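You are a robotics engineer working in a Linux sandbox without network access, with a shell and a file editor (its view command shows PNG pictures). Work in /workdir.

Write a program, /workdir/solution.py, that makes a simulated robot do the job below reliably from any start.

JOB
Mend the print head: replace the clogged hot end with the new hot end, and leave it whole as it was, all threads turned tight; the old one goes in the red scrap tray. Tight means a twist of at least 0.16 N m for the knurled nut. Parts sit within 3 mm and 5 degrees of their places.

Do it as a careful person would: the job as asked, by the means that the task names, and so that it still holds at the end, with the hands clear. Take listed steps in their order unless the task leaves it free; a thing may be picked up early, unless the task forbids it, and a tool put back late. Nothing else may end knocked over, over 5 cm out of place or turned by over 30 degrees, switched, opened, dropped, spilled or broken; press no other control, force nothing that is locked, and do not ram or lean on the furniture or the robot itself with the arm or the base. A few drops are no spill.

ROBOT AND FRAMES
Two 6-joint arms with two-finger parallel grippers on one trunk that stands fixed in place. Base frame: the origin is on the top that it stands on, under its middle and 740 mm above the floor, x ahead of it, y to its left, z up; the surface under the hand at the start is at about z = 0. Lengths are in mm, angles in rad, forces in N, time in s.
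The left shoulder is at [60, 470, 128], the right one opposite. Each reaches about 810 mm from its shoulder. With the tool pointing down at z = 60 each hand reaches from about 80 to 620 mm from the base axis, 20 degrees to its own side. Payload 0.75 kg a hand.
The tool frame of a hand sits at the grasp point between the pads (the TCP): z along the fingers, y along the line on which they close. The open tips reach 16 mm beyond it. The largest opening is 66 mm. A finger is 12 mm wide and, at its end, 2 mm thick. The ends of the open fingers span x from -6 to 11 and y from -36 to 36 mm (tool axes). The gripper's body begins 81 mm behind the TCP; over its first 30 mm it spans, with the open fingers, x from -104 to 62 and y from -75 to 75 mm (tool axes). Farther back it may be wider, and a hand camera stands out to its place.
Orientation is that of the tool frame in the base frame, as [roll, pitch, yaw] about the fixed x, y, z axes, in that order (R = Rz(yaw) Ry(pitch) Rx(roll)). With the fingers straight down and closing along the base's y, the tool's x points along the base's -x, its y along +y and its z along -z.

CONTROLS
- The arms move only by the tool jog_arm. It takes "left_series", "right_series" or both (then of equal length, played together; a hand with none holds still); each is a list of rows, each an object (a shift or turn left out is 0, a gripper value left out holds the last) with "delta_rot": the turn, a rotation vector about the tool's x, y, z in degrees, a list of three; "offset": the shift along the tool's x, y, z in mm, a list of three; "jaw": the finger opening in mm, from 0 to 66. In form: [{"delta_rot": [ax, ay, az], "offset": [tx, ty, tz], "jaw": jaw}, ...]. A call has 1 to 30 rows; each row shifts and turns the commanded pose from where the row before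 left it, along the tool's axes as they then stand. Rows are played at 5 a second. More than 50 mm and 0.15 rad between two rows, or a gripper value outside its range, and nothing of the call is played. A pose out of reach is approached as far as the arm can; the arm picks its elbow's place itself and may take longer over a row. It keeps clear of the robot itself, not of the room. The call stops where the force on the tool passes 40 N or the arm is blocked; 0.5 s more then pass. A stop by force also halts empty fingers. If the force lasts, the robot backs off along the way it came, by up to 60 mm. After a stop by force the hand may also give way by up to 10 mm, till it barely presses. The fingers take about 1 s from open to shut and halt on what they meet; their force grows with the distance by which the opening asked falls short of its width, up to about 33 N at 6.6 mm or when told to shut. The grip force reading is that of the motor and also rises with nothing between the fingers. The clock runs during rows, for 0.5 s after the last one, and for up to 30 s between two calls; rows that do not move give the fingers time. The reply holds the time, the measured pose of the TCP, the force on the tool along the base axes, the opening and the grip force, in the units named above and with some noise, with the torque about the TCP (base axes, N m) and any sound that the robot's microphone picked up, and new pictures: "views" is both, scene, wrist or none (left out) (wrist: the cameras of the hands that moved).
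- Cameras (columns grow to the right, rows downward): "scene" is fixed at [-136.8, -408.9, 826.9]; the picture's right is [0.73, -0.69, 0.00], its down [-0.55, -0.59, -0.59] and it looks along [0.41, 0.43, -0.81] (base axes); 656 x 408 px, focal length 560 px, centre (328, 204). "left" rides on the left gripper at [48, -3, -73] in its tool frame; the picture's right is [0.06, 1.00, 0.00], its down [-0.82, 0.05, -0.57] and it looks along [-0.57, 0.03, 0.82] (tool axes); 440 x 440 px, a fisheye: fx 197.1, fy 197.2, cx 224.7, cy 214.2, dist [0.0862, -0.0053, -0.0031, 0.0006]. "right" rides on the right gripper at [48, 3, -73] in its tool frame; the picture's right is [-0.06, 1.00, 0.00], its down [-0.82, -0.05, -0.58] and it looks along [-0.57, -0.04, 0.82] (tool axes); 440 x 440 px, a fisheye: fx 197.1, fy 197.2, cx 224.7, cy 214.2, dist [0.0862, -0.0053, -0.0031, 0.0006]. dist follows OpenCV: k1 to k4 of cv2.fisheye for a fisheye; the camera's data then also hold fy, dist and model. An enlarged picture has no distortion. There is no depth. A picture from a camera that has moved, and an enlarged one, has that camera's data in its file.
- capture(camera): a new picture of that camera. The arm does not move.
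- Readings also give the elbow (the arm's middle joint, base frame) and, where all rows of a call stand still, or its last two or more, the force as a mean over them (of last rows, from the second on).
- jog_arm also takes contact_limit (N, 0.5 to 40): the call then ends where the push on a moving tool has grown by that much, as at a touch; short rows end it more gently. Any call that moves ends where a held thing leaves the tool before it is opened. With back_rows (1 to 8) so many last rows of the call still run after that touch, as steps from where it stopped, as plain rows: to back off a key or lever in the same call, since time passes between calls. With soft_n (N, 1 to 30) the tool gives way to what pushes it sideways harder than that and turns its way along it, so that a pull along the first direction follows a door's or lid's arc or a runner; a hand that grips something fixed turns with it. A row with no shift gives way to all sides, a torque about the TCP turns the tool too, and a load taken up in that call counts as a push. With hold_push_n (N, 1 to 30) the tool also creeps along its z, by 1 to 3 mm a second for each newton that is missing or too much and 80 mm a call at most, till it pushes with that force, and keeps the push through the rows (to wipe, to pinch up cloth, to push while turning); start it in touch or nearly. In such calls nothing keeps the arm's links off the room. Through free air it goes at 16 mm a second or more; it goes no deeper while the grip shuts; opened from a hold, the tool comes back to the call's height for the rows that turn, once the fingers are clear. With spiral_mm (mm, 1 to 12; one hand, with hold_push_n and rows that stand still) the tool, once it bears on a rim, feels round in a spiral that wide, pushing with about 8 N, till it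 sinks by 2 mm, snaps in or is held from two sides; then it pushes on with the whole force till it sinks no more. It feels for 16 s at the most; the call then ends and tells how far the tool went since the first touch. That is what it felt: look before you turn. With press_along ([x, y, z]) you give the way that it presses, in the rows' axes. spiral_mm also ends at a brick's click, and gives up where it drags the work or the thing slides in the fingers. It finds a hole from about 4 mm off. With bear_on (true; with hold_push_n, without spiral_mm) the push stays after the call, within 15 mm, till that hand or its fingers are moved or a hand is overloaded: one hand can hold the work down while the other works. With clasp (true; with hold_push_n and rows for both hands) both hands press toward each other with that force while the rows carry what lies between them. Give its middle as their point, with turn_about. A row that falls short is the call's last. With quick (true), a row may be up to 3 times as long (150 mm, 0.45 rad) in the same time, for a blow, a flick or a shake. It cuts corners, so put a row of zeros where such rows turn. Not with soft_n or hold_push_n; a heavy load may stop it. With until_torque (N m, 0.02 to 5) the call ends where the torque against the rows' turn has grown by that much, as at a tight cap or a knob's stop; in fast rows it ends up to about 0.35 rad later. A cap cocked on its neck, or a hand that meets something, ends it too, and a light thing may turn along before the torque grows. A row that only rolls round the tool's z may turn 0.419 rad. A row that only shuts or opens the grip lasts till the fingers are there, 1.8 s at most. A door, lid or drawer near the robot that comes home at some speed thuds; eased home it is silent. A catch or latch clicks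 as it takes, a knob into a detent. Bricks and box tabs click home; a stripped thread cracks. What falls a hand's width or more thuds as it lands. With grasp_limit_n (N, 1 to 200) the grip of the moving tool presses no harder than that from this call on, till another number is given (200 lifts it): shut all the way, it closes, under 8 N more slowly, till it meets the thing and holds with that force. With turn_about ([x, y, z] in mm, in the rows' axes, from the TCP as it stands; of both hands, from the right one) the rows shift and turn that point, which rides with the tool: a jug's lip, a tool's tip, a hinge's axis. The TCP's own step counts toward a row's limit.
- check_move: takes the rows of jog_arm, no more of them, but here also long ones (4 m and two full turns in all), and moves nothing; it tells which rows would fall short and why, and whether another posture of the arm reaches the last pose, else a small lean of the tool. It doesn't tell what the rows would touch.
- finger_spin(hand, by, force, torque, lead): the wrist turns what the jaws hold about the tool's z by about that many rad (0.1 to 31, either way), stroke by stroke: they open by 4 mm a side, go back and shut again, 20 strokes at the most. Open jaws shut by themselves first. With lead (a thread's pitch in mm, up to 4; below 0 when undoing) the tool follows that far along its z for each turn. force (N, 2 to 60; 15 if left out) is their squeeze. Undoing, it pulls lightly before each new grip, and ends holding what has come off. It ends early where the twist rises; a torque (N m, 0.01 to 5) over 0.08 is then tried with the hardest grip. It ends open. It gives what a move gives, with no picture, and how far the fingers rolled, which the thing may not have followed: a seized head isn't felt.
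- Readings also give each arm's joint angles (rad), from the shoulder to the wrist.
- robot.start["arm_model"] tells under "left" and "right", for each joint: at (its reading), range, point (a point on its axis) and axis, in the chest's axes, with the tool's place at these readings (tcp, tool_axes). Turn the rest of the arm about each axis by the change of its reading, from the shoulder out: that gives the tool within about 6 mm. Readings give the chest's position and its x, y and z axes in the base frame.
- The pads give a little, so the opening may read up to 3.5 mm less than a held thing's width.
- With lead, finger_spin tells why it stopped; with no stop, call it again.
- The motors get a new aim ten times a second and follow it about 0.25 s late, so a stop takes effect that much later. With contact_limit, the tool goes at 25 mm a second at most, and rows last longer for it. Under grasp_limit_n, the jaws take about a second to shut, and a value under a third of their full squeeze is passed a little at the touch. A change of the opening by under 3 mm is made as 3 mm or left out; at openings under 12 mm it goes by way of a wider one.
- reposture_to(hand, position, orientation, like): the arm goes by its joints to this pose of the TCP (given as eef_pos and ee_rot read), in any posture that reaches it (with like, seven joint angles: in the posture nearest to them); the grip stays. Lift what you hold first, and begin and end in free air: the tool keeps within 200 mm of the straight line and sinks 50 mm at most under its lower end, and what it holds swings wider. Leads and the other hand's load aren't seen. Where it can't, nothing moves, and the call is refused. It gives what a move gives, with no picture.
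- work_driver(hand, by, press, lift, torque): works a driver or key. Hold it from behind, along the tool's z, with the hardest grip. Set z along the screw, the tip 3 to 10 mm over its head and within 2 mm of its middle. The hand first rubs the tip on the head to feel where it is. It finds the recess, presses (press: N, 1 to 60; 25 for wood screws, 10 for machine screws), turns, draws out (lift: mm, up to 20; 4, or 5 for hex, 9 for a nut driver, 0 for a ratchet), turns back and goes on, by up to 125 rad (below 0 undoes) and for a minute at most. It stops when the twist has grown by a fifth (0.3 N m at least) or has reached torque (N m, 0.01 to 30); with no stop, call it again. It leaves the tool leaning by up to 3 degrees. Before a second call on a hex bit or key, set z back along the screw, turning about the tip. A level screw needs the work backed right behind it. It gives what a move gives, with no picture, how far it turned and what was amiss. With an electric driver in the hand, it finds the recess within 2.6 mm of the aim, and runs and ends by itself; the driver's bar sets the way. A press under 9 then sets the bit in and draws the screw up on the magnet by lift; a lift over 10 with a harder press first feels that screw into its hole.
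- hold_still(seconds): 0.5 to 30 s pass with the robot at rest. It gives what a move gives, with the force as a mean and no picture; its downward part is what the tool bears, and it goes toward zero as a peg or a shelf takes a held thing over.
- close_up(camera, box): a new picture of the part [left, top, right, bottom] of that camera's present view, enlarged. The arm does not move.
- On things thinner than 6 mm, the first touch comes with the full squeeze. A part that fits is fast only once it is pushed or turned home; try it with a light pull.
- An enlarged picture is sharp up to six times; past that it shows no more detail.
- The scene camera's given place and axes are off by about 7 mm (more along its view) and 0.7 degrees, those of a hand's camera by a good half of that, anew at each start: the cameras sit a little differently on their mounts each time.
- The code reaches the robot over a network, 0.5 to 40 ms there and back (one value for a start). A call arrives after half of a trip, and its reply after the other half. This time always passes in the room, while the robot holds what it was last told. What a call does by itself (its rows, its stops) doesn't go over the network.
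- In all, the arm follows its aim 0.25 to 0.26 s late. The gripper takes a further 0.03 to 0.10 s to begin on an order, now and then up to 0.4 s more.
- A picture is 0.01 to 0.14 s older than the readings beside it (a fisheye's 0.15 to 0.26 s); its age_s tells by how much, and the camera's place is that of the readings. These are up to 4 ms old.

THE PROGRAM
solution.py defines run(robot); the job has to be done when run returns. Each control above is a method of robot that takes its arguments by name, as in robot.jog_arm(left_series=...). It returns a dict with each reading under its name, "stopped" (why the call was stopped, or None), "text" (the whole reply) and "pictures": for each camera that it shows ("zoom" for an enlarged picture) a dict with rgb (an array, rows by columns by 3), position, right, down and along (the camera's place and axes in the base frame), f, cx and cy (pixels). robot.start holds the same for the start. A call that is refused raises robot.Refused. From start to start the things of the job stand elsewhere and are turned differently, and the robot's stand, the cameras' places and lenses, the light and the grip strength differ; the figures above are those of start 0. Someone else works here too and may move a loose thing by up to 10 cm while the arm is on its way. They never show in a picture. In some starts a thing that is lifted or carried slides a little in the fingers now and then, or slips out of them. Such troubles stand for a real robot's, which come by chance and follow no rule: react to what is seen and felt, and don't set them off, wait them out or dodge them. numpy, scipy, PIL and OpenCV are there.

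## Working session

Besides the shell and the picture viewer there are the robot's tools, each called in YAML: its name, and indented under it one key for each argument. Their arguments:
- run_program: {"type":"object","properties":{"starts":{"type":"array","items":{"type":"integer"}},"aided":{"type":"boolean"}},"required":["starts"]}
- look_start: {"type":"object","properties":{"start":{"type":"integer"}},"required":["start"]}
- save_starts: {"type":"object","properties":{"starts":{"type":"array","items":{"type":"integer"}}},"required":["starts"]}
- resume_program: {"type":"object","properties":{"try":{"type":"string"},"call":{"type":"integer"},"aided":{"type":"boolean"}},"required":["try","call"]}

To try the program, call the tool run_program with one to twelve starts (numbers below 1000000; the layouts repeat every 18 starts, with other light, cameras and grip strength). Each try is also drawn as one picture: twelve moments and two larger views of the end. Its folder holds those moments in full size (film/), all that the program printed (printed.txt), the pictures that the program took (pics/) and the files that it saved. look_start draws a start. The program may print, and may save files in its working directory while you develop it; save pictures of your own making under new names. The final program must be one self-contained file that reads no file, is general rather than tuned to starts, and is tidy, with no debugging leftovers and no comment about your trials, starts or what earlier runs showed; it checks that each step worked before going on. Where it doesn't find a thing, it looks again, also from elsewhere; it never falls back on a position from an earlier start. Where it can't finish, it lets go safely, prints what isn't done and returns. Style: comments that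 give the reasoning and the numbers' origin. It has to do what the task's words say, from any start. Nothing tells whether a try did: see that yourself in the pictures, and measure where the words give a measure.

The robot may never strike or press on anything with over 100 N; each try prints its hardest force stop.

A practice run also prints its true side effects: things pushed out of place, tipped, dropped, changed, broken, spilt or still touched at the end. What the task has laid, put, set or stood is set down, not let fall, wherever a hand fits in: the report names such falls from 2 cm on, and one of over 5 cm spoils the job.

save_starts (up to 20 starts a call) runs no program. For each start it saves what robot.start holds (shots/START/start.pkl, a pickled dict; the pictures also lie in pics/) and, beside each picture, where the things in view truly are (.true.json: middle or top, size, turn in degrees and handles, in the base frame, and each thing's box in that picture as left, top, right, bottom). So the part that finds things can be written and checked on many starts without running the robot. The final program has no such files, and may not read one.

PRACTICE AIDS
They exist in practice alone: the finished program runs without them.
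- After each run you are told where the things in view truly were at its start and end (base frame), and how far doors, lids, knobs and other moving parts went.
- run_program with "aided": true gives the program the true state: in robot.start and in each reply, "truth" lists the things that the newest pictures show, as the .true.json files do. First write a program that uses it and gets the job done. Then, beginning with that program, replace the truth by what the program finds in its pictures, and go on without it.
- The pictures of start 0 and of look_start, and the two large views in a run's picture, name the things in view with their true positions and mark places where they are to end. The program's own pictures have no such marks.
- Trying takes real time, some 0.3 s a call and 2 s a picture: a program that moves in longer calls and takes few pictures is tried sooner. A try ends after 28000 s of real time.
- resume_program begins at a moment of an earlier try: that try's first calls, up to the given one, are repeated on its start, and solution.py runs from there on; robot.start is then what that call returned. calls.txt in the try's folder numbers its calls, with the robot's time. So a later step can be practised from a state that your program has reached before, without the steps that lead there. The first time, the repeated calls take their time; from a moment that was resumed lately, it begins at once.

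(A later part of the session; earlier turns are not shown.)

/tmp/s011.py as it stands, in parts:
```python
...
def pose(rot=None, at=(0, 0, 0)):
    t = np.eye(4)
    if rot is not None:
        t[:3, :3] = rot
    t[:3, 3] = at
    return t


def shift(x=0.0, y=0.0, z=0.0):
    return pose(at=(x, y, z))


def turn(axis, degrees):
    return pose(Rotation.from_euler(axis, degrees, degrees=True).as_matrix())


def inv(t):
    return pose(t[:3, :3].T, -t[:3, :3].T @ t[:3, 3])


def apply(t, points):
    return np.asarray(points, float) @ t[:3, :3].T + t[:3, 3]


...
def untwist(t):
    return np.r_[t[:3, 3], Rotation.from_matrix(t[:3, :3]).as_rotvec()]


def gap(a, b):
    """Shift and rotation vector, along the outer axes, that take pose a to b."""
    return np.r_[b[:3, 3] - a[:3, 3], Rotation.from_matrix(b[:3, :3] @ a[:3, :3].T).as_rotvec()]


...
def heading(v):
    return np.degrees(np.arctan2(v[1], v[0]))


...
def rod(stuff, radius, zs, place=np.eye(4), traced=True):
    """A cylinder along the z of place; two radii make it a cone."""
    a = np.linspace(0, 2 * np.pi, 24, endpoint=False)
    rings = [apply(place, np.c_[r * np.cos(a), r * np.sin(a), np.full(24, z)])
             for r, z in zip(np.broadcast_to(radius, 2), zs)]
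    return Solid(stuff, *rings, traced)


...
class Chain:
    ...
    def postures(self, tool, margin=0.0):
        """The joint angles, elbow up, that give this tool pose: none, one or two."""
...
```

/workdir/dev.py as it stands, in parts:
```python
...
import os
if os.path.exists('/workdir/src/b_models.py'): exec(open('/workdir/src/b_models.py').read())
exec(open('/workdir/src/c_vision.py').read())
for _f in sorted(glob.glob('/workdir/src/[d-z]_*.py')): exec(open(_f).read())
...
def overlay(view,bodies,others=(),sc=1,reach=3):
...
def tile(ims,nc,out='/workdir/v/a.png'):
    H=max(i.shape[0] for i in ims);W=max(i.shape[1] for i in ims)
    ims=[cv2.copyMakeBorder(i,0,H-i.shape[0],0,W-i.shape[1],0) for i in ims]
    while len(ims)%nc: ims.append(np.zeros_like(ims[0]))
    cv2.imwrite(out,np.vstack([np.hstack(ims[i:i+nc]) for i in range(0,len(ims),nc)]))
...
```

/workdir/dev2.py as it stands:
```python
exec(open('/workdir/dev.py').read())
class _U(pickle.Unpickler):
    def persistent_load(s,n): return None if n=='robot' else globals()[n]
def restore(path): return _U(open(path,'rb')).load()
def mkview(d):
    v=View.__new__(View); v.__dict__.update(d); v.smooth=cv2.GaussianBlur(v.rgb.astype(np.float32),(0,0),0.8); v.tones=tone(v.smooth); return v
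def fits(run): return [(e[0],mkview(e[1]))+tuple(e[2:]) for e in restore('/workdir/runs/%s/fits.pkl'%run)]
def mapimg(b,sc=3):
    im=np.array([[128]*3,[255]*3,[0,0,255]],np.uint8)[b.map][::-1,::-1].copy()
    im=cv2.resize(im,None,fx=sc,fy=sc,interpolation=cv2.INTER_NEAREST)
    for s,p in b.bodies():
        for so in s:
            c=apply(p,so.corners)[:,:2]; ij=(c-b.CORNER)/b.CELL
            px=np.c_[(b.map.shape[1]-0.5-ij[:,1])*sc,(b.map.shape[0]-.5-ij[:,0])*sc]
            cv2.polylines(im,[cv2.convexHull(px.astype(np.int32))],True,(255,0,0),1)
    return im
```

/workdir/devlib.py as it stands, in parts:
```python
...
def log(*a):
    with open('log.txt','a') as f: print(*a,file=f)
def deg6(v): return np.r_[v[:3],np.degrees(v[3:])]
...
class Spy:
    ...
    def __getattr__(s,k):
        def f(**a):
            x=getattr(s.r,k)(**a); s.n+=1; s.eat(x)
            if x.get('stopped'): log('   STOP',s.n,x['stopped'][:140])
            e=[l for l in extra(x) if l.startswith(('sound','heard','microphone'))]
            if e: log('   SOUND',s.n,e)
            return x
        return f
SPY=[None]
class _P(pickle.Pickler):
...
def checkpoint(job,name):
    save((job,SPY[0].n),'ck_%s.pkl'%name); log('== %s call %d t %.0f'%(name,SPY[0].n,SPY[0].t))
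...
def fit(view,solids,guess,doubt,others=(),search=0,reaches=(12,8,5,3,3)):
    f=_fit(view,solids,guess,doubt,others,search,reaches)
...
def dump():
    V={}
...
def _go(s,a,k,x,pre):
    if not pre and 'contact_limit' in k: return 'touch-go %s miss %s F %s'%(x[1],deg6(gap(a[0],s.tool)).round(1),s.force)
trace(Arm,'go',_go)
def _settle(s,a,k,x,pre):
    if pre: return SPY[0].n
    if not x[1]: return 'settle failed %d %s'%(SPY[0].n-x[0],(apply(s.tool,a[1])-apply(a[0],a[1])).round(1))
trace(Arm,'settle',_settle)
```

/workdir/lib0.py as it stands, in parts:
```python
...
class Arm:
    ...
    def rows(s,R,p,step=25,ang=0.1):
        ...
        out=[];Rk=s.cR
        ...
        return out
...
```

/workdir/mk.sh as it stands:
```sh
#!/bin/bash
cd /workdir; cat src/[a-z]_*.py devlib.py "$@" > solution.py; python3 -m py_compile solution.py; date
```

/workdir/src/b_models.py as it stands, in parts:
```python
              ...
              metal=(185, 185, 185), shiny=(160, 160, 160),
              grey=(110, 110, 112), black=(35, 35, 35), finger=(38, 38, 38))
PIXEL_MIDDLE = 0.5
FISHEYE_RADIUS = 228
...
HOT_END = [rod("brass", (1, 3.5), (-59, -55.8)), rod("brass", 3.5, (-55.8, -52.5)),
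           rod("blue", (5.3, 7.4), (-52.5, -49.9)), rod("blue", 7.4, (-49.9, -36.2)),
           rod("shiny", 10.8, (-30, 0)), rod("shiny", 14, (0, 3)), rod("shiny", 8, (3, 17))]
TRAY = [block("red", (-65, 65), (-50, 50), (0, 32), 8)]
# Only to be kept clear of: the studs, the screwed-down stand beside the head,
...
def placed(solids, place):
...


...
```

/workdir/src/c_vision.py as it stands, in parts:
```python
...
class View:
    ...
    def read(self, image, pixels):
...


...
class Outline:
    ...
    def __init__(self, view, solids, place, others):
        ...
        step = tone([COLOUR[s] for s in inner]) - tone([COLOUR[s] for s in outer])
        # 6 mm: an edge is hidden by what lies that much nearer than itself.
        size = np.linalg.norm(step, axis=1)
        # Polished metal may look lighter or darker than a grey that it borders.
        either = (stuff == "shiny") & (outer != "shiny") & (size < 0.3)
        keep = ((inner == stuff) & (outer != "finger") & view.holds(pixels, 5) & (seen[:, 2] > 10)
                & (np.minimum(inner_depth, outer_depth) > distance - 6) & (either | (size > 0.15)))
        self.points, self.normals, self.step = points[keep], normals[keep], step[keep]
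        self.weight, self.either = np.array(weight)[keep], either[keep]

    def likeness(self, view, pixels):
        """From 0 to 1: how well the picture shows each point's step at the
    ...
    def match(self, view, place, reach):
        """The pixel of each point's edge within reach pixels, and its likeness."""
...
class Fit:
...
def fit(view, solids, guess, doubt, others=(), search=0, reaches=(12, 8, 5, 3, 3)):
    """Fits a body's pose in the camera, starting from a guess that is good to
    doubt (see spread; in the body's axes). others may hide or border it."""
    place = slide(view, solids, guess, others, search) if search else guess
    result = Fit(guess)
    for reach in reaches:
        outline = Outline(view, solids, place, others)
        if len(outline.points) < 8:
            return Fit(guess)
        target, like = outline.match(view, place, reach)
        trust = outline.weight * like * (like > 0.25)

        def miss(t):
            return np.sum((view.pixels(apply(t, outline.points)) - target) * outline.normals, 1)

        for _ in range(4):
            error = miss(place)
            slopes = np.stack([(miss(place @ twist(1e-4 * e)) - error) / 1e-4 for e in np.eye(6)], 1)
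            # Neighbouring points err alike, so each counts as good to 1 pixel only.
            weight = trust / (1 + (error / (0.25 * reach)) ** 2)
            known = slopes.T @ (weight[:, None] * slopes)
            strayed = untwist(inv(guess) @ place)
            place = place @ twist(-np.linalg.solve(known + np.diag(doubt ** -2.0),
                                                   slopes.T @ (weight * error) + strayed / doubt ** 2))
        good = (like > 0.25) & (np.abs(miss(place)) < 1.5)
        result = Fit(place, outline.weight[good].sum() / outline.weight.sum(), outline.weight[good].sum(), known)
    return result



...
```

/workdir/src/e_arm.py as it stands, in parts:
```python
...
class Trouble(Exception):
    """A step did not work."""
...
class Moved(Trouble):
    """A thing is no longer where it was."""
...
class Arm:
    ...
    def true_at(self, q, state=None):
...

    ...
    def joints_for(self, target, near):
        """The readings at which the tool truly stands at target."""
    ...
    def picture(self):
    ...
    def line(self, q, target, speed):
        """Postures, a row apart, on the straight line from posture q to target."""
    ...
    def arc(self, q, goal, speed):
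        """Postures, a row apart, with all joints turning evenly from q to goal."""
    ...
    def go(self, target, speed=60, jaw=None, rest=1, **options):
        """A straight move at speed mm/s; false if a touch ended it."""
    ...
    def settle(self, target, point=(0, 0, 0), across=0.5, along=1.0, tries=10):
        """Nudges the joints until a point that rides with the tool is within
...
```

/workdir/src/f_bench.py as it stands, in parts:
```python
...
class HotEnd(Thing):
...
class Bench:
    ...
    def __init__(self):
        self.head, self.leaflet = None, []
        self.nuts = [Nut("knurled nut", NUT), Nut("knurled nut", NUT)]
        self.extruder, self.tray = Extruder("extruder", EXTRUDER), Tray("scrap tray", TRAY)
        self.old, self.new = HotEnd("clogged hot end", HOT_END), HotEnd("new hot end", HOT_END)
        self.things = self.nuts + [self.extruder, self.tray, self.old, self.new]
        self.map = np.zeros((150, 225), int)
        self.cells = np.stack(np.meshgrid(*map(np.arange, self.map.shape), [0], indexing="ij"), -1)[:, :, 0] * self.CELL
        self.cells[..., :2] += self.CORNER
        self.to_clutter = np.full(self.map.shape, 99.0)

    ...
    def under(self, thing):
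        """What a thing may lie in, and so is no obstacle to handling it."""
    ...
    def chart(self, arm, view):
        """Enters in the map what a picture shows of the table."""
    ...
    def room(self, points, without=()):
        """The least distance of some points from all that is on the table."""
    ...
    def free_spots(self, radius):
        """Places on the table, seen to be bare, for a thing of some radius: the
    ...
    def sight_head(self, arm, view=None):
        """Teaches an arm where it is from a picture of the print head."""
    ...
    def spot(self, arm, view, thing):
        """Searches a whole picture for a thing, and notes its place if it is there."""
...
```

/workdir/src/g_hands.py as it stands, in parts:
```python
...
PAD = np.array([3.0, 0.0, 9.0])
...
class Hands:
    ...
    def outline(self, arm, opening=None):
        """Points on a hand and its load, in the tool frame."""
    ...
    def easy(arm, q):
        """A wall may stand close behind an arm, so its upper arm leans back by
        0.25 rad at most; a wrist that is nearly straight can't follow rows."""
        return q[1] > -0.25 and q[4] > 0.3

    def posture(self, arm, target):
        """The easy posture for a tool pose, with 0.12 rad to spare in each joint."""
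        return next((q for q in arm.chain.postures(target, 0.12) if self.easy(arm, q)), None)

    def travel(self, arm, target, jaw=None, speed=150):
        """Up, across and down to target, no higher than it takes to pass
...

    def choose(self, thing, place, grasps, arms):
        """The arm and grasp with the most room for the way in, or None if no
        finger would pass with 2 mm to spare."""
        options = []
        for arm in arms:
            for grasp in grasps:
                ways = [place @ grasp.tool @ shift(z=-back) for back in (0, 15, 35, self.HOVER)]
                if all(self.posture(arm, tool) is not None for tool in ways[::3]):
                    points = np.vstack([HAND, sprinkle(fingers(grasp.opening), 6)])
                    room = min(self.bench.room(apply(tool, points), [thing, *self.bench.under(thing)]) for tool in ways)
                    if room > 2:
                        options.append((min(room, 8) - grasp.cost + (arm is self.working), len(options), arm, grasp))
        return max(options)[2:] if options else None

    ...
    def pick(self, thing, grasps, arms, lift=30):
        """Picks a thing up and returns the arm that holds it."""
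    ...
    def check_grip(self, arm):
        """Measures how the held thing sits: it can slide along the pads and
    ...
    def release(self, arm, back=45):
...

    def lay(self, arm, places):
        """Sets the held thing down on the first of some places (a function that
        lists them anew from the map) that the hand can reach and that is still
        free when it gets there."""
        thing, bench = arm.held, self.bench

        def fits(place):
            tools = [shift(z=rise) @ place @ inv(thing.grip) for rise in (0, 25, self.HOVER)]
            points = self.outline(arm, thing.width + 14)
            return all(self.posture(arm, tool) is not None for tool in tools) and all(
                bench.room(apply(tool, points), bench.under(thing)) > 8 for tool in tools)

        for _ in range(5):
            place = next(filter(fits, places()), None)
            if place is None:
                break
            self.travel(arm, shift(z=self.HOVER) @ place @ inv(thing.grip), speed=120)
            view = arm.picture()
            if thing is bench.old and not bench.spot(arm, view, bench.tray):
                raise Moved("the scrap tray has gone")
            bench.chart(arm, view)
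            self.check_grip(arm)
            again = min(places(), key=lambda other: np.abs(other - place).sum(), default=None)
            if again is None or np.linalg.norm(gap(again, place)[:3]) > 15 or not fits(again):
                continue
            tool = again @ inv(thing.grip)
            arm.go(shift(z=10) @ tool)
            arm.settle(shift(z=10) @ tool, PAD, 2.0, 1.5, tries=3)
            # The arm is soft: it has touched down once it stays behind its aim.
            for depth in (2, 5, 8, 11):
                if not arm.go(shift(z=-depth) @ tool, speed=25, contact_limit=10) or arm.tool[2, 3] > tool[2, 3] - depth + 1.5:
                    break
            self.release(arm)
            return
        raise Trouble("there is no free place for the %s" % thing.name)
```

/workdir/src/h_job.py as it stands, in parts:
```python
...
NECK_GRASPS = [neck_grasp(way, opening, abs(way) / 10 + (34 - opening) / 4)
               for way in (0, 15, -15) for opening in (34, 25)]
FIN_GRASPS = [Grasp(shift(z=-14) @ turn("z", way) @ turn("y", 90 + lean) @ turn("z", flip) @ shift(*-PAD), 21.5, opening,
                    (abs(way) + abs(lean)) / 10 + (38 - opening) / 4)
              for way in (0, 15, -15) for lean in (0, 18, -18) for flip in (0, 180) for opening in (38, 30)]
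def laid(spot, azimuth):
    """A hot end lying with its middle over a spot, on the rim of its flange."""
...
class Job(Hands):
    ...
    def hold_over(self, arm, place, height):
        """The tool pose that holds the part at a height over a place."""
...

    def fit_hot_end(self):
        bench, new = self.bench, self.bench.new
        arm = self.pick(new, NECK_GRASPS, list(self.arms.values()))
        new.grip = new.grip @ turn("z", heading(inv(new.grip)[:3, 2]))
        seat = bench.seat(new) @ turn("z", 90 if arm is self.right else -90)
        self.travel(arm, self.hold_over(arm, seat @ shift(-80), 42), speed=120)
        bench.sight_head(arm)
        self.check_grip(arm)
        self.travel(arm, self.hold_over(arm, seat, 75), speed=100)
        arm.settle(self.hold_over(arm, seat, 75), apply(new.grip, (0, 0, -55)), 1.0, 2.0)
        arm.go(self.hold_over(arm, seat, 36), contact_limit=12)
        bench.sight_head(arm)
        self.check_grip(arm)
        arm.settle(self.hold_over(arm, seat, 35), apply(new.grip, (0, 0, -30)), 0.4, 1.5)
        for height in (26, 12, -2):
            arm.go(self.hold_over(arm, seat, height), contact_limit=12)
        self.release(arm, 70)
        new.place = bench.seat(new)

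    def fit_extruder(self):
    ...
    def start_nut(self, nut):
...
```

resume_program:
  try: "016_start6"
  call: 216
  aided: true

```text
start 6: the program ran to its end; ended at 355 s after 1 calls; force stops 0; side effects: none; picture: runs/017_start6/film.png
truly, at the start (base frame, mm): new hot end middle [142.0, -53.0, 12.0], turned -134.0 degrees; extruder middle [248.0, -90.0, 94.0], turned -90.0 degrees; knurled nut middle [241.0, -62.0, 116.0], turned -90.0 degrees; knurled nut middle [241.0, -118.0, 116.0], turned -90.0 degrees; scrap top [256.0, -265.0, 4.0], turned -87.0 degrees; sun gear middle [365.0, 365.0, 24.0], turned -72.0 degrees; gearbox base middle [299.0, 490.0, 32.0], turned -90.0 degrees; thumb nut middle [430.0, 362.0, 8.0], turned -90.0 degrees; gearbox leaflet middle [625.0, 490.0, 133.0], turned -90.0 degrees; brass bush middle [304.0, 361.0, 11.0], turned -76.0 degrees; thumb nut middle [366.0, 300.0, 8.0], turned -90.0 degrees; large bearing middle [438.0, 300.0, 4.0], turned -83.0 degrees; red scrap tray middle [256.0, -265.0, 16.0], turned -87.0 degrees; brass bush middle [303.0, 300.0, 11.0], turned -109.0 degrees; large bearing middle [235.0, 365.0, 4.0], turned -97.0 degrees; top bridge middle [435.0, 680.0, 4.0], turned -70.0 degrees
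truly, at the end (base frame, mm): new hot end middle [142.0, -53.0, 12.0], turned -134.0 degrees; extruder middle [108.0, 85.0, 18.0], turned 0.0 degrees; knurled nut middle [129.0, -198.0, 8.0], turned 142.0 degrees; knurled nut middle [141.0, -136.0, 8.0], turned 152.0 degrees; clogged hot end middle [250.0, -265.0, 16.0], turned -159.0 degrees; scrap top [257.0, -265.0, 4.0], turned -87.0 degrees; red scrap tray middle [257.0, -265.0, 16.0], turned -87.0 degrees; sun gear middle [365.0, 365.0, 24.0], turned -72.0 degrees; brass bush middle [304.0, 361.0, 11.0], turned -76.0 degrees; thumb nut middle [430.0, 362.0, 8.0], turned -90.0 degrees; gearbox base middle [299.0, 490.0, 32.0], turned -90.0 degrees; thumb nut middle [366.0, 300.0, 8.0], turned -90.0 degrees; brass bush middle [303.0, 300.0, 11.0], turned -109.0 degrees; large bearing middle [235.0, 365.0, 4.0], turned -97.0 degrees; large bearing middle [438.0, 300.0, 4.0], turned -83.0 degrees; brass bush middle [237.0, 300.0, 11.0], turned -109.0 degrees
```

```bash
cd /workdir; cat runs/017_start6/log.txt; cat runs/017_start6/calls.txt | tail -3; grep -n "pics" -m3 runs/016_start6/calls.txt; ls runs/016_start6/pics | head -80 | tr '\n' ' '
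```

```text
[ 281.4 -298.6   69.6] [281.5, -298.7, 69.8]
time: 355.2
left_eef_pos: [357.7, 421.8, 329.2]
left_ee_rot: [-3.124, 0.003, -3.042]
left_force: [0.5, -0.5, -0.2]
left_wrist_torque: [0.0, 0.02, 0.01]
left_gripper_width: 66.0
left_grip_force: 0.1
left_joint angles: [0.15, -0.143, 0.0, 1.389, 0.017, 1.888, 0.253]
left_elbow: [76.0, 468.0, 432.9]
right_eef_pos: [281.5, -301.2, 89.6]
right_ee_rot: [3.11, -0.185, 2.119]
right_force: [0.3, 0.4, -5.3]
right_wrist_torque: [0.1, -0.03, 0.04]
right_gripper_width: 29.5
right_grip_force: 0.0
right_joint angles: [0.517, -0.164, 0.0, 2.25, 0.216, 1.04, 1.433]
right_elbow: [68.8, -465.0, 434.0]
right joints allow a turn about the tool's z of: [1.571, -4.363]
chest position: [0.1, 0.0, 128.1]
chest axes: [[1.0, 0.0, 0.0], [0.0, 1.0, 0.0], [0.0, 0.0, 1.0]]
215 352.3 s jog_arm
216 353.9 s jog_arm
217 355.2 s jog_arm
000_left.json 000_left.png 000_right.json 000_right.png 000_scene.json 000_scene.png 003_zoom.json 003_zoom.png 004_right.json 004_right.png 006_zoom.json 006_zoom.png 007_zoom.json 007_zoom.png 008_zoom.json 008_zoom.png 012_zoom.json 012_zoom.png 013_left.json 013_left.png 014_zoom.json 014_zoom.png 018_zoom.json 018_zoom.png 020_zoom.json 020_zoom.png 099_right.json 099_right.png 100_zoom.json 100_zoom.png 112_zoom.json 112_zoom.png 114_zoom.json 114_zoom.png 192_right.json 192_right.png 193_zoom.json 193_zoom.png 202_zoom.json 202_zoom.png 204_zoom.json 204_zoom.png 215_right.json 215_right.png 216_zoom.json 216_zoom.png 228_zoom.json 228_zoom.png 230_zoom.json 230_zoom.png 244_right.json 244_right.png 245_zoom.json 245_zoom.png 246_zoom.json 246_zoom.png 
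```

```bash
cd /workdir && python3 - <<'E'
import re
def sub(f,a,b,c=1):
    s=open(f).read(); assert a in s,(f,a); open(f,'w').write(s.replace(a,b,c))
sub('src/b_models.py','PIXEL_MIDDLE = 0.5','''# How far (mm) teeth and fins make an outline stray from its model's.
ROUGH = dict(orange=0.5)
PIXEL_MIDDLE = 0.5''')
sub('src/b_models.py','grey=(110, 110, 112),','grey=(110, 110, 112), burnt=(60, 50, 42),')
sub('src/b_models.py','TRAY = [','''CLOGGED = [rod("black", (2, 7.4), (-60, -49.9)), rod("black", 7.4, (-49.9, -35.2)), rod("burnt", 10.8, (-29.4, 0)),
           rod("shiny", 14, (0, 3)), rod("burnt", 8, (3, 17))]
TRAY = [''')
sub('src/f_bench.py','HotEnd("clogged hot end", HOT_END)','HotEnd("clogged hot end", CLOGGED)')
sub('src/c_vision.py','''        self.weight, self.either = np.array(weight)[keep], either[keep]
''','''        self.weight, self.either = np.array(weight)[keep], either[keep]
        self.slack = (np.array([ROUGH.get(s, 0) for s in stuff]) * view.focal[0] / distance)[keep]
''')
sub('src/c_vision.py','''        target, like = outline.match(view, place, reach)
''','''        target, like = outline.match(view, place, reach + round(outline.slack.max()))
''')
sub('src/c_vision.py','(error / (0.25 * reach)) ** 2','(error / (0.25 * reach + 2 * outline.slack)) ** 2')
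sub('src/c_vision.py','(np.abs(miss(place)) < 1.5)','(np.abs(miss(place)) < 1.5 + outline.slack)')
sub('devlib.py',"x['stopped'][:140]","x['stopped'][:300]")
E
cat > t14.py <<'E'
exec(open('dev2.py').read())
F=fits('016_start6')
ims=[]
for e in F:
    if e[0] in (81,161,210):
        n,v,s,g,d,o,se,p,sh,c=e
        if n==210:
            j,_=restore('runs/016_start6/ck_old.pkl')
            T=np.linalg.lstsq(np.c_[HOT_END[5].corners,np.ones(48)],s[5].corners,rcond=None)[0].T; T=pose(T[:,:3],T[:,3])
            s=placed(CLOGGED,T)
        f=fit(v,s,g,d,o,reaches=(24,12,8,5,3,3))
        print(n,sh,c,f.share,f.count,deg6(untwist(inv(g)@f.place)), np.sqrt(np.diag(np.linalg.inv(f.known+np.diag(d**-2.)))))
        im=overlay(v,[(s,f.place)],o); ims.append(im)
tile(ims[:8],3)
E
python3 t14.py
```

```text
81 0.3408957817939563 39.52098633065294 0.9727130268576275 113.22854571652528 [-1.31  0.34  0.69  0.04  1.24  0.83] [0.15 0.08 0.09 0.01 0.01 0.01]
161 0.3059471988569602 35.26625299720226 0.9544408690401772 110.4553210464199 [-0.28  0.6   1.65  1.53  2.09 -3.72] [0.16 0.08 0.08 0.01 0.01 0.01]
210 0.43676517285626026 91.86708208001212 0.5968530172531897 131.1810854276727 [-0.18  0.15  0.97 -0.03  2.76 -0.11] [0.09 0.13 0.25 0.01 0.   0.  ]
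```

View /workdir/v/a.png

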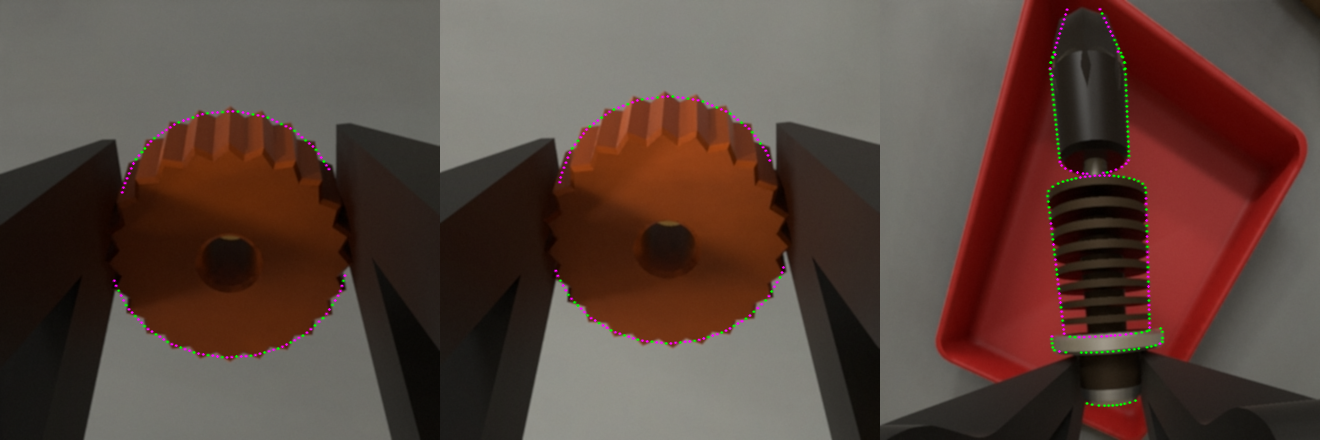

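```bash
cd /workdir && cat > ed.py <<'E'
def sub(f,a,b,c=1):
    s=open(f).read(); assert a in s,(f,a); open(f,'w').write(s.replace(a,b,c))
def cut(f,a,b,new):
    """replace from marker a up to (not including) marker b (None = end)"""
    s=open(f).read(); i=s.index(a); k=len(s) if b is None else s.index(b,i+1); open(f,'w').write(s[:i]+new+s[k:])
E
python3 - <<'E'
exec(open('/workdir/ed.py').read())
sub('src/c_vision.py','trust = outline.weight * like * (like > 0.25)','trust = outline.weight * like * (like > 0.25) / (1 + outline.slack ** 2)')
cut('src/g_hands.py','    def lay(',None,'''    def lay(self, arm, places):
        """Sets the held thing down on the first of some places (a function that
        lists them anew from the map) that the hand can reach and that is still
        free when it gets there."""
        thing, bench = arm.held, self.bench

        def fits(place):
            tools = [shift(z=rise) @ place @ inv(thing.grip) for rise in (0, 25, self.HOVER)]
            points = self.outline(arm, thing.width + 14)
            return all(self.posture(arm, tool) is not None for tool in tools) and all(
                bench.room(apply(tool, points), bench.under(thing)) > 8 for tool in tools)

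        for _ in range(5):
            place = next(filter(fits, places()), None)
            if place is None:
                break
            self.travel(arm, shift(z=self.HOVER) @ place @ inv(thing.grip), speed=120)
            view, planned = arm.picture(), place
            for tray in bench.under(thing):
                within = inv(tray.place) @ place
                if not bench.spot(arm, view, tray):
                    raise Moved("the scrap tray has gone")
                place = tray.place @ within
            bench.chart(arm, view)
            self.check_grip(arm)
            if np.linalg.norm(gap(planned, place)[:3]) > 15 or not fits(place):
                continue
            tool = place @ inv(thing.grip)
            arm.go(shift(z=10) @ tool)
            arm.settle(shift(z=10) @ tool, PAD, 2.0, 1.5, tries=3)
            # The arm is soft: it has touched down once it stays behind its aim.
            for depth in (2, 5, 8, 11):
                arm.go(shift(z=-depth) @ tool, speed=25)
                if arm.tool[2, 3] > tool[2, 3] - depth + 1.5:
                    break
            self.release(arm)
            return
        raise Trouble("there is no free place for the %s" % thing.name)
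''')
sub('src/h_job.py','''    def fit_hot_end(self):
        bench, new = self.bench, self.bench.new
        arm = self.pick(new, NECK_GRASPS, list(self.arms.values()))
''','''    def fetch(self, arms):
        """Takes the new hot end by its fins, which needs less room, and lays it
        down again where a hand gets at its neck."""
        new = self.bench.new
        arm = self.pick(new, FIN_GRASPS, arms)
        now = heading((arm.tool @ new.grip)[:3, 2])
        ways = lambda: (laid(spot, now + way) for spot in self.bench.free_spots(38)[::3]
                        for way in (0, 45, -45, 90, -90, 135, -135, 180))
        self.lay(arm, lambda: (place for place in ways() if self.choose(new, place, NECK_GRASPS[:1], arms, 12)))

    def fit_hot_end(self):
        bench, new, arms = self.bench, self.bench.new, list(self.arms.values())
        if not self.choose(new, new.place, NECK_GRASPS, arms):
            self.fetch(arms)
        arm = self.pick(new, NECK_GRASPS, arms)
''')
sub('src/g_hands.py','def choose(self, thing, place, grasps, arms):','def choose(self, thing, place, grasps, arms, spare=2):')
sub('src/g_hands.py','finger would pass with 2 mm to spare','hand would pass with so many mm to spare')
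sub('src/g_hands.py','if room > 2:','if room > spare:')
sub('devlib.py',"    if not pre and 'contact_limit' in k:","    if not pre and ('contact_limit' in k or VERB[0]):")
sub('devlib.py',"SPY=[None]","SPY=[None]; VERB=[0]")
sub('devlib.py',"    if not x[1]: return 'settle failed %d %s'%(","    if not x[1] or VERB[0]: return 'settle %s %d %s'%(x[1],")
E
cat > exp.py <<'E'
def run(robot):
  SPY[0]=robot=Spy(robot)
  try: run2(robot)
  finally: dump()
def run2(robot):
    j,n=restore('/workdir/runs/016_start6/ck_old.pkl'); b=j.bench; SPY[0].n=n; VERB[0]=1
    j.fit_hot_end(); checkpoint(j,'new')
    j.fit_extruder(); checkpoint(j,'refit')
    j.seat=j.start_nut(b.nuts[0]); checkpoint(j,'over')
E
./mk.sh exp.py
```

```text
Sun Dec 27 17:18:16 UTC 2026
```

resume_program:
  try: "016_start6"
  call: 216
  aided: true

```text
start 6: the program crashed; ended at 404 s after 32 calls; force stops 0; side effects: hd hot end is still touched; picture: runs/018_start6/film.png
truly, at the start (base frame, mm): new hot end middle [142.0, -53.0, 12.0], turned -134.0 degrees; extruder middle [248.0, -90.0, 94.0], turned -90.0 degrees; knurled nut middle [241.0, -62.0, 116.0], turned -90.0 degrees; knurled nut middle [241.0, -118.0, 116.0], turned -90.0 degrees; scrap top [256.0, -265.0, 4.0], turned -87.0 degrees; sun gear middle [365.0, 365.0, 24.0], turned -72.0 degrees; gearbox base middle [299.0, 490.0, 32.0], turned -90.0 degrees; thumb nut middle [430.0, 362.0, 8.0], turned -90.0 degrees; gearbox leaflet middle [625.0, 490.0, 133.0], turned -90.0 degrees; brass bush middle [304.0, 361.0, 11.0], turned -76.0 degrees; thumb nut middle [366.0, 300.0, 8.0], turned -90.0 degrees; large bearing middle [438.0, 300.0, 4.0], turned -83.0 degrees; red scrap tray middle [256.0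, -265.0, 16.0], turned -87.0 degrees; brass bush middle [303.0, 300.0, 11.0], turned -109.0 degrees; large bearing middle [235.0, 365.0, 4.0], turned -97.0 degrees; top bridge middle [435.0, 680.0, 4.0], turned -70.0 degrees
truly, at the end (base frame, mm): new hot end middle [386.0, -171.0, 38.0], turned 180.0 degrees; extruder middle [108.0, 85.0, 18.0], turned 0.0 degrees; knurled nut middle [129.0, -198.0, 8.0], turned 142.0 degrees; knurled nut middle [141.0, -136.0, 8.0], turned 152.0 degrees; clogged hot end middle [250.0, -265.0, 16.0], turned -159.0 degrees; scrap top [257.0, -265.0, 4.0], turned -87.0 degrees; red scrap tray middle [257.0, -265.0, 16.0], turned -87.0 degrees; print head leaflet middle [588.0, -23.0, 133.0], turned -90.0 degrees; crank middle [438.0, 159.0, 16.0], turned -82.0 degrees; spacer middle [372.0, 167.0, 6.0], turned -101.0 degrees; spacer middle [303.0, 168.0, 6.0], turned -99.0 degrees; sun gear middle [365.0, 365.0, 24.0], turned -72.0 degrees; brass bush middle [304.0, 361.0, 11.0], turned -76.0 degrees; thumb nut middle [430.0, 362.0, 8.0], turned -90.0 degrees; gearbox base middle [299.0, 490.0, 32.0], turned -90.0 degrees; planet gear middle [234.0, 171.0, 11.0], turned -72.0 degrees
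Traceback (most recent call last):
  File "solution.py", line 1541, in run
    try: run2(robot)
         ~~~~^^^^^^^
  File "solution.py", line 1545, in run2
    j.fit_hot_end(); checkpoint(j,'new')
    ~~~~~~~~~~~~~^^
  File "solution.py", line 1432, in fit_hot_end
    self.travel(arm, self.hold_over(arm, seat @ shift(-80), 42), speed=120)
    ~~~~~~~~~~~^^^^^^^^^^^^^^^^^^^^^^^^^^^^^^^^^^^^^^^^^^^^^^^^^^^^^^^^^^^^
  File "solution.py", line 1111, in travel
    raise Unreachable("the %s arm finds no free way" % arm.side)
<run_path>.Unreachable: the right arm finds no free way
```

```bash
cd /workdir; cat runs/018_start6/log.txt | cut -c1-330
```

```text
  219 measure new hot end 0.73 n142 [ 1.5 -1.8  0.9 -0.   0.  -0.5]
  220 touch-go True miss [-0.1  0.4  0.7  0.3 -0.6  0.3] F [-0.8  0.8  3.3]
  221 measure new hot end 0.75 n161 [ 0.2 -0.2  0.7  0.3  0.3  0. ]
  221 settle True 0 [-0.4  0.7  0.1]
  222 touch-go True miss [ 0.3  0.3  1.9  0.1 -0.4 -0.2] F [-2.6 -9.3  3.4]
  228 settle False 6 [0.4 0.6 1.6]
  230 touch-go True miss [ 2.5 -0.4 -1.8  0.  -0.1 -0.3] F [-0.4 -0.7 -5.4]
  233 grip 0.63 n113 [ 0.8  0.1  0.4 -0.2 -0.4 -0. ]
  234 touch-go True miss [-0.   0.8 -0.9  0.4  0.5 -0.4] F [1.6 0.5 2.9]
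  234 settle True 0 [-0.1  0.8 -0.8]
  235 touch-go True miss [-0.1  1.2  0.2  0.2  0.5 -0.1] F [1.9 0.4 4. ]
  236 touch-go True miss [ 0.8  1.8  3.1  0.5  0.1 -0.1] F [2.6 1.2 7.6]
  238 touch-go True miss [ 0.  -2.  -1.6  0.1  0.2 -0.8] F [ 0.1 -0.4 -5.1]
  241 measure new hot end 0.78 n146 [ 1.5  2.2 -1.  -2.4  0.2 -0.8]
  242 touch-go True miss [ 0.2  0.2 -0.8  0.2 -0.4 -0.3] F [1.4 0.9 3.2]
  243 measure new hot end 0.77 n160 [-0.2  0.   0.8  0.5 -0.   0.1]
  243 settle True 0 [ 0.5  0.5 -1.7]
  244 touch-go True miss [-2.5  2.   0.5 -0.1  0.1  0.4] F [0.5 3.2 2.9]
  246 settle True 2 [ 0.4  0.1 -0.8]
  248 touch-go True miss [-0.2 -0.  -3.6 -0.4  0.5  0.2] F [-1.2 -1.1 -5.6]
```

```bash
cd /workdir && cat >> devlib.py <<'E'
JOB=[None]
def begin(path=None):
    if path is None: JOB[0]=Job(SPY[0])
    else: JOB[0],SPY[0].n=restore('/workdir/runs/'+path+'.pkl')
    return JOB[0]
def run(robot):
    SPY[0]=robot=Spy(robot)
    try: run2(robot)
    except Exception as e:
        import traceback; log(traceback.format_exc()[-900:]); print('CRASH',repr(e)); checkpoint(JOB[0],'crash')
    finally: dump()
E
cat > exp.py <<'E'
def run2(robot):
    j=begin('016_start6/ck_old'); b=j.bench; VERB[0]=0
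    j.fit_hot_end(); checkpoint(j,'new')
E
./mk.sh exp.py
```

```text
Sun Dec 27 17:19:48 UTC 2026
```

resume_program:
  try: "016_start6"
  call: 216
  aided: true

```text
start 6: the program ran to its end; ended at 419 s after 41 calls; force stops 0; side effects: hd hot end is still touched; picture: runs/019_start6/film.png
truly, at the start (base frame, mm): new hot end middle [142.0, -53.0, 12.0], turned -134.0 degrees; extruder middle [248.0, -90.0, 94.0], turned -90.0 degrees; knurled nut middle [241.0, -62.0, 116.0], turned -90.0 degrees; knurled nut middle [241.0, -118.0, 116.0], turned -90.0 degrees; scrap top [256.0, -265.0, 4.0], turned -87.0 degrees; sun gear middle [365.0, 365.0, 24.0], turned -72.0 degrees; gearbox base middle [299.0, 490.0, 32.0], turned -90.0 degrees; thumb nut middle [430.0, 362.0, 8.0], turned -90.0 degrees; gearbox leaflet middle [625.0, 490.0, 133.0], turned -90.0 degrees; brass bush middle [304.0, 361.0, 11.0], turned -76.0 degrees; thumb nut middle [366.0, 300.0, 8.0], turned -90.0 degrees; large bearing middle [438.0, 300.0, 4.0], turned -83.0 degrees; red scrap tray middle [256.0, -265.0, 16.0], turned -87.0 degrees; brass bush middle [303.0, 300.0, 11.0], turned -109.0 degrees; large bearing middle [235.0, 365.0, 4.0], turned -97.0 degrees; top bridge middle [435.0, 680.0, 4.0], turned -70.0 degrees
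truly, at the end (base frame, mm): new hot end middle [239.0, -172.0, 98.0], turned 161.0 degrees; extruder middle [108.0, 85.0, 18.0], turned 0.0 degrees; knurled nut middle [129.0, -198.0, 8.0], turned 142.0 degrees; knurled nut middle [141.0, -136.0, 8.0], turned 152.0 degrees; clogged hot end middle [250.0, -265.0, 16.0], turned -159.0 degrees; scrap top [257.0, -265.0, 4.0], turned -87.0 degrees; red scrap tray middle [257.0, -265.0, 16.0], turned -87.0 degrees; sun gear middle [365.0, 365.0, 24.0], turned -72.0 degrees; brass bush middle [304.0, 361.0, 11.0], turned -76.0 degrees; thumb nut middle [430.0, 362.0, 8.0], turned -90.0 degrees; gearbox base middle [299.0, 490.0, 32.0], turned -90.0 degrees; thumb nut middle [366.0, 300.0, 8.0], turned -90.0 degrees; brass bush middle [303.0, 300.0, 11.0], turned -109.0 degrees; large bearing middle [235.0, 365.0, 4.0], turned -97.0 degrees; large bearing middle [438.0, 300.0, 4.0], turned -83.0 degrees; brass bush middle [237.0, 300.0, 11.0], turned -109.0 degrees
CRASH Unreachable('the right arm finds no free way')
```

```bash
cd /workdir && tail -2 runs/019_start6/log.txt; cat > t13.py <<'E'
exec(open('dev2.py').read())
j,n=restore('runs/019_start6/ck_crash.pkl'); b=j.bench; arm=j.right
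seat=b.seat(b.new)@turn('z',90)
target=j.hold_over(arm,seat@shift(-80),42)
print(arm.q, arm.chain.postures(target))
near=j.posture(arm,target); points=j.outline(arm); here=arm.tool
for height in np.arange(50,360,30):
    try:
        up = arm.line(arm.q, shift(z=max(height - here[2, 3], 0)) @ here, 80)
        above = arm.joints_for(shift(z=max(height - target[2, 3], 0)) @ target, near)
        across, down = arm.arc(up[-1], above, 120), arm.line(above, target, 80)
    except Unreachable as e: print(height,e); continue
    passes = [apply(arm.true_at(q), points) for q in across]
    print(height,all(j.easy(arm,q) for q in across),min(p[:,2].min() for p in passes),min(b.room(p) for p in passes),up[-1],above)
E
python3 t13.py
```

```text
== crash call 257 t 418
[ 0.52 -0.11  2.62  1.8   1.02 -2.44] [array([ 0.57, -0.13,  2.63,  1.91,  0.96, -2.51]), array([ 0.57, -0.13,  2.63, -1.23, -0.96,  0.63])]
50 True 59.00037988410139 22.26159951302847 [ 0.52 -0.11  2.62  1.8   1.02 -2.44] [ 0.54 -0.11  2.61  1.82  0.99 -2.44]
80 True 59.00037988410139 22.26159951302847 [ 0.52 -0.11  2.62  1.8   1.02 -2.44] [ 0.54 -0.11  2.61  1.82  0.99 -2.44]
110 True 59.00037988410139 22.26159951302847 [ 0.52 -0.11  2.62  1.8   1.02 -2.44] [ 0.54 -0.11  2.61  1.82  0.99 -2.44]
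140 True 63.76785712241431 22.26099361789059 [ 0.52 -0.12  2.61  1.79  1.02 -2.42] [ 0.54 -0.13  2.61  1.8   0.98 -2.41]
170 True 93.76872780241678 31.768727802416777 [ 0.52 -0.23  2.57  1.7   0.99 -2.25] [ 0.54 -0.24  2.56  1.71  0.95 -2.24]
200 False 123.76951989967452 38.370416883132606 [ 0.52 -0.32  2.52  1.61  0.98 -2.09] [ 0.54 -0.33  2.51  1.61  0.94 -2.07]
230 False 153.77008089613938 44.2701753346648 [ 0.52 -0.39  2.46  1.53  0.98 -1.93] [ 0.54 -0.39  2.45  1.52  0.93 -1.91]
260 False 183.77036840682922 67.77036840682922 [ 0.52 -0.44  2.39  1.45  0.98 -1.78] [ 0.54 -0.44  2.38  1.44  0.94 -1.76]
290 False 213.77042877324823 97.77042877324823 [ 0.52 -0.48  2.31  1.38  1.   -1.65] [ 0.54 -0.48  2.3   1.36  0.96 -1.62]
320 False 243.77033912481002 127.77033912481002 [ 0.52 -0.5   2.22  1.32  1.02 -1.52] [ 0.55 -0.5   2.21  1.29  0.99 -1.5 ]
350 False 273.7701682255506 155.50947444641602 [ 0.52 -0.51  2.13  1.26  1.05 -1.41] [ 0.55 -0.51  2.12  1.23  1.02 -1.38]
```

```bash
cd /workdir && python3 - <<'E'
exec(open('/workdir/ed.py').read())
cut('src/g_hands.py','''        """A wall may stand close''','    def posture','''        """A wall may stand close beside an arm, so its upper arm leans that way
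        by 0.25 rad at most; a wrist that is nearly straight can't follow rows."""
        return q[1] * max(abs(np.sin(q[0])), 0.3) > -0.25 and q[4] > 0.3

''')
E
cat > t13.py <<'E'
exec(open('dev2.py').read())
j,n=restore('runs/019_start6/ck_crash.pkl'); b=j.bench
g=NECK_GRASPS[0]
for x in (191,241):
  for y in (-40,-90,-140):
    for side,w in (('right',90),('left',-90)):
        arm=j.arms[side]
        print(x,y,side,[ (lambda q: None if q is None else q.round(2).tolist())(j.posture(arm,shift(x,y,76+h)@turn('z',w)@shift(dx)@g.tool)) for dx,h in ((-80,42),(0,85),(0,0))])
E
python3 t13.py
```

```text
191 -40 right [[0.85, -0.12, 2.63, 2.16, 0.86, -2.61], [1.05, -0.07, 2.36, 2.2, 0.63, -2.46], [1.05, 0.2, 2.43, 2.47, 0.86, -2.82]]
191 -40 left [[-1.05, 0.06, 2.41, -2.36, 0.74, 2.66], [-1.17, 0.14, 2.09, -2.29, 0.52, 2.47], [-1.17, 0.35, 2.16, -2.54, 0.73, 2.79]]
191 -90 right [[0.65, -0.23, 2.75, 1.96, 0.97, -2.54], [0.94, -0.2, 2.5, 2.08, 0.7, -2.4], [0.94, 0.11, 2.58, 2.37, 0.95, -2.82]]
191 -90 left [[-1.13, 0.17, 2.24, -2.42, 0.66, 2.67], [-1.22, 0.26, 1.91, -2.28, 0.45, 2.43], [-1.22, 0.45, 1.97, -2.55, 0.63, 2.75]]
191 -140 right [[0.37, -0.32, 2.83, 1.7, 1.13, -2.48], [0.78, -0.33, 2.62, 1.91, 0.81, -2.31], [0.78, 0.03, 2.71, 2.22, 1.03, -2.82]]
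191 -140 left [[-1.19, 0.28, 2.06, -2.45, 0.59, 2.64], [-1.26, 0.39, 1.7, -2.2, 0.37, 2.33], [-1.26, 0.56, 1.75, -2.53, 0.53, 2.68]]
241 -40 right [[0.69, -0.02, 2.51, 1.98, 0.94, -2.53], [0.9, 0.01, 2.26, 2.01, 0.71, -2.34], [0.9, 0.26, 2.33, 2.27, 0.88, -2.7]]
241 -40 left [[-0.9, 0.13, 2.3, -2.16, 0.79, 2.54], [-1.04, 0.2, 2.01, -2.08, 0.59, 2.32], [-1.04, 0.4, 2.07, -2.34, 0.74, 2.65]]
241 -90 right [[0.51, -0.1, 2.61, 1.82, 1.05, -2.5], [0.78, -0.1, 2.39, 1.91, 0.81, -2.32], [0.78, 0.18, 2.46, 2.17, 0.97, -2.72]]
241 -90 left [[-1.0, 0.23, 2.15, -2.21, 0.71, 2.53], [-1.11, 0.32, 1.82, -2.06, 0.51, 2.25], [-1.11, 0.49, 1.88, -2.35, 0.65, 2.6]]
241 -140 right [[0.27, -0.16, 2.67, 1.62, 1.19, -2.49], [0.62, -0.2, 2.5, 1.79, 0.92, -2.28], [0.62, 0.11, 2.58, 2.03, 1.06, -2.73]]
241 -140 left [[-1.07, 0.33, 1.97, -2.24, 0.63, 2.49], [-1.16, 0.44, 1.61, -1.97, 0.44, 2.13], [-1.16, 0.6, 1.67, -2.31, 0.55, 2.51]]
```

```bash
cd /workdir && cat > exp.py <<'E'
def run2(robot):
    j=begin('019_start6/ck_crash'); b=bench=j.bench; VERB[0]=1; arm=j.right; new=b.new; self=j
    seat = bench.seat(new) @ turn("z", 90)
    self.travel(arm, self.hold_over(arm, seat, 75), speed=100)
    arm.settle(self.hold_over(arm, seat, 75), apply(new.grip, (0, 0, -55)), 1.0, 2.0)
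    bench.sight_head(arm); self.check_grip(arm); arm.picture()
    arm.go(self.hold_over(arm, seat, 36), contact_limit=18)
    bench.sight_head(arm)
    self.check_grip(arm)
    arm.settle(self.hold_over(arm, seat, 33), apply(new.grip, (0, 0, -30)), 0.4, 1.5)
    arm.picture()
    checkpoint(j,'gate')
    for height in (26, 12, -2):
        arm.go(self.hold_over(arm, seat, height), contact_limit=18)
    self.release(arm, 70)
    new.place = bench.seat(new)
    checkpoint(j,'new')
    j.fit_extruder(); checkpoint(j,'refit')
    j.seat=j.start_nut(b.nuts[0]); checkpoint(j,'over')
E
./mk.sh exp.py
```

```text
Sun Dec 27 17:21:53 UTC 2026
```

resume_program:
  try: "019_start6"
  call: 257
  aided: true

```text
start 6: the program ran to its end; ended at 517 s after 81 calls; force stops 0; side effects: hd nut is still touched; picture: runs/020_start6/film.png
truly, at the start (base frame, mm): new hot end middle [142.0, -53.0, 12.0], turned -134.0 degrees; extruder middle [248.0, -90.0, 94.0], turned -90.0 degrees; knurled nut middle [241.0, -62.0, 116.0], turned -90.0 degrees; knurled nut middle [241.0, -118.0, 116.0], turned -90.0 degrees; scrap top [256.0, -265.0, 4.0], turned -87.0 degrees; sun gear middle [365.0, 365.0, 24.0], turned -72.0 degrees; gearbox base middle [299.0, 490.0, 32.0], turned -90.0 degrees; thumb nut middle [430.0, 362.0, 8.0], turned -90.0 degrees; gearbox leaflet middle [625.0, 490.0, 133.0], turned -90.0 degrees; brass bush middle [304.0, 361.0, 11.0], turned -76.0 degrees; thumb nut middle [366.0, 300.0, 8.0], turned -90.0 degrees; large bearing middle [438.0, 300.0, 4.0], turned -83.0 degrees; red scrap tray middle [256.0, -265.0, 16.0], turned -87.0 degrees; brass bush middle [303.0, 300.0, 11.0], turned -109.0 degrees; large bearing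 middle [235.0, 365.0, 4.0], turned -97.0 degrees; top bridge middle [435.0, 680.0, 4.0], turned -70.0 degrees
truly, at the end (base frame, mm): extruder middle [248.0, -90.0, 94.0], turned -90.0 degrees; knurled nut middle [129.0, -198.0, 8.0], turned 142.0 degrees; knurled nut middle [241.0, -117.0, 128.0], turned 156.0 degrees; clogged hot end middle [250.0, -265.0, 16.0], turned -159.0 degrees; scrap top [257.0, -265.0, 4.0], turned -87.0 degrees; red scrap tray middle [257.0, -265.0, 16.0], turned -87.0 degrees; planet gear middle [234.0, 171.0, 11.0], turned -72.0 degrees; sun gear middle [365.0, 365.0, 24.0], turned -72.0 degrees; spacer middle [303.0, 168.0, 6.0], turned -99.0 degrees; brass bush middle [304.0, 361.0, 11.0], turned -76.0 degrees; thumb nut middle [430.0, 362.0, 8.0], turned -90.0 degrees; gearbox base middle [299.0, 490.0, 32.0], turned -90.0 degrees; spacer middle [372.0, 167.0, 6.0], turned -101.0 degrees; thumb nut middle [366.0, 300.0, 8.0], turned -90.0 degrees; brass bush middle [303.0, 300.0, 11.0], turned -109.0 degrees; large bearing middle [235.0, 365.0, 4.0], turned -97.0 degrees
```

```bash
cd /workdir; cat runs/020_start6/log.txt | cut -c1-330
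```

```text
  260 settle True 2 [ 0.4 -0.1 -0.1]
  261 sight True 0.96 n188 [-0.5  0.   0.  -0.1  0.4 -0.2]
  262 grip 0.69 n126 [-0.   0.1 -0.1  0.  -0.8 -0.2]
  264 touch-go True miss [-0.   0.1  2.7  0.4  0.   0.1] F [0.8 1.3 3.9]
  265 sight True 0.93 n245 [ 0.7  0.5 -0.2 -0.  -0.1  0.3]
  266 grip 0.70 n77 [-0.  -0.1  2.3 -0.1  4.5 -0.1]
  274 settle True 8 [ 0.3 -0.2 -0.4]
== gate call 275 t 433
  276 touch-go True miss [ 0.3  0.1  1.5 -0.   0.3  0.1] F [-0.6 -0.3  3.8]
  277 touch-go True miss [0.  0.3 1.7 0.3 0.  0.1] F [1.8 2.1 5.7]
  278 touch-go True miss [ 0.4  1.9  2.6  0.8 -0.1 -0. ] F [ 1.5 -1.3  7.8]
  280 touch-go True miss [-2.5  0.7 -0.2 -0.2  0.4  0.5] F [ 3.8  3.6 -4. ]
== new call 280 t 441
  284 measure extruder 0.93 n184 [ 3.1  2.8  0.3 -0.6 -0.3  0.3]
  285 touch-go True miss [-0.6  1.8 -1.8  0.4 -0.1  0.3] F [-0.6 -1.3  1.8]
  286 measure extruder 0.94 n224 [ 0.2 -0.1 -0.7  0.   0.1 -0. ]
  287 settle True 1 [-0.7 -0.5 -1.8]
  288 touch-go True miss [ 0.4  1.  -3.3 -0.1 -0.   0.2] F [0.1 5.5 1.9]
  289 settle True 1 [-0.4  0.2 -0.6]
  291 touch-go True miss [-0.2 -2.  -7.6 -0.9  0.4  0.1] F [ 0.1  0.5 -6.9]
  293 sight True 0.96 n160 [ 0.5 -0.1 -0.1  0.1  0.  -0.3]
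  294 grip 0.96 n207 [-0.2  0.4 -1.5 -0.3 -0.1  0.1]
  295 touch-go True miss [ 0.4 -0.5  1.6  0.7 -0.   0.1] F [0.5 0.7 1.9]
  296 sight True 0.90 n159 [-0. -0.  0. -0. -0.  0.]
  306 settle True 10 [0.1 0.1 0.6]
  307 touch-go True miss [ 0.4  0.2  2.4  0.3 -0.  -0.2] F [-0.4  0.7  4.1]
  308 touch-go True miss [ 0.4  0.3 -0.   0.3  0.1 -0. ] F [0.2 1.9 2.3]
  309 touch-go True miss [ 0.1  0.5  0.4  0.   0.4 -0.2] F [0.9 1.8 1.4]
  310 touch-go True miss [ 0.1  0.4  1.5  0.1  0.4 -0.2] F [1.6 2.  8.5]
  312 touch-go True miss [-2.1 -0.8 -1.5  0.1  0.   0.3] F [-1.  -0.7 -5.5]
== refit call 312 t 483
  315 measure knurled nut 0.82 n89 [-3.5  3.1 -6.7 -0.4  1.6 -0. ]
  316 touch-go True miss [ 0.5  0.3 -0.1  0.1 -0.3  0.1] F [-0.4  1.7  3.1]
  317 measure knurled nut 0.86 n144 [ 2.5  0.3  5.6  0.7  0.2 -0. ]
  319 settle True 2 [-0.1  0.4 -1.6]
  320 touch-go True miss [0.5 1.7 0.  0.  0.1 0. ] F [0.1 2.9 4. ]
  321 settle True 1 [-0.  -0.6 -0.4]
  323 touch-go True miss [-1.2 -1.  -0.2 -0.3  0.2  0.2] F [-0.9  0.  -5.4]
  325 sight True 0.89 n329 [ 0.4 -0.2 -0.   0.2  0.1  0.2]
  326 grip 1.00 n112 [ 0.7  0.2 -0.9 -0.1  1.7 -0. ]
  327 touch-go True miss [ 0.8  0.4 -0.1  0.2  0.1  0.2] F [-0.5  0.9  2.5]
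  328 sight True 0.86 n324 [-0.1 -0.  -0.1  0.   0.1  0. ]
  338 settle False 10 [0.4 0.  1. ]
== over call 338 t 517
```

```bash
cd /workdir
cat > t14.py <<'E'
exec(open('dev2.py').read())
F=fits(sys.argv[1]); want=[int(a) for a in sys.argv[2:]]
ims={}
for e in F:
    if e[0] in want:
        n,v,s,g,d,o,se,p,sh,c=e
        im=overlay(v,[(s,p)],o); cv2.putText(im,'%d %.2f'%(n,sh),(5,20),0,0.6,(0,255,255),2); ims[n]=im
tile(list(ims.values()),4)
E
python3 t14.py 020_start6 261 262 265 266 296 315 317 326
```

```text
(no output)
```

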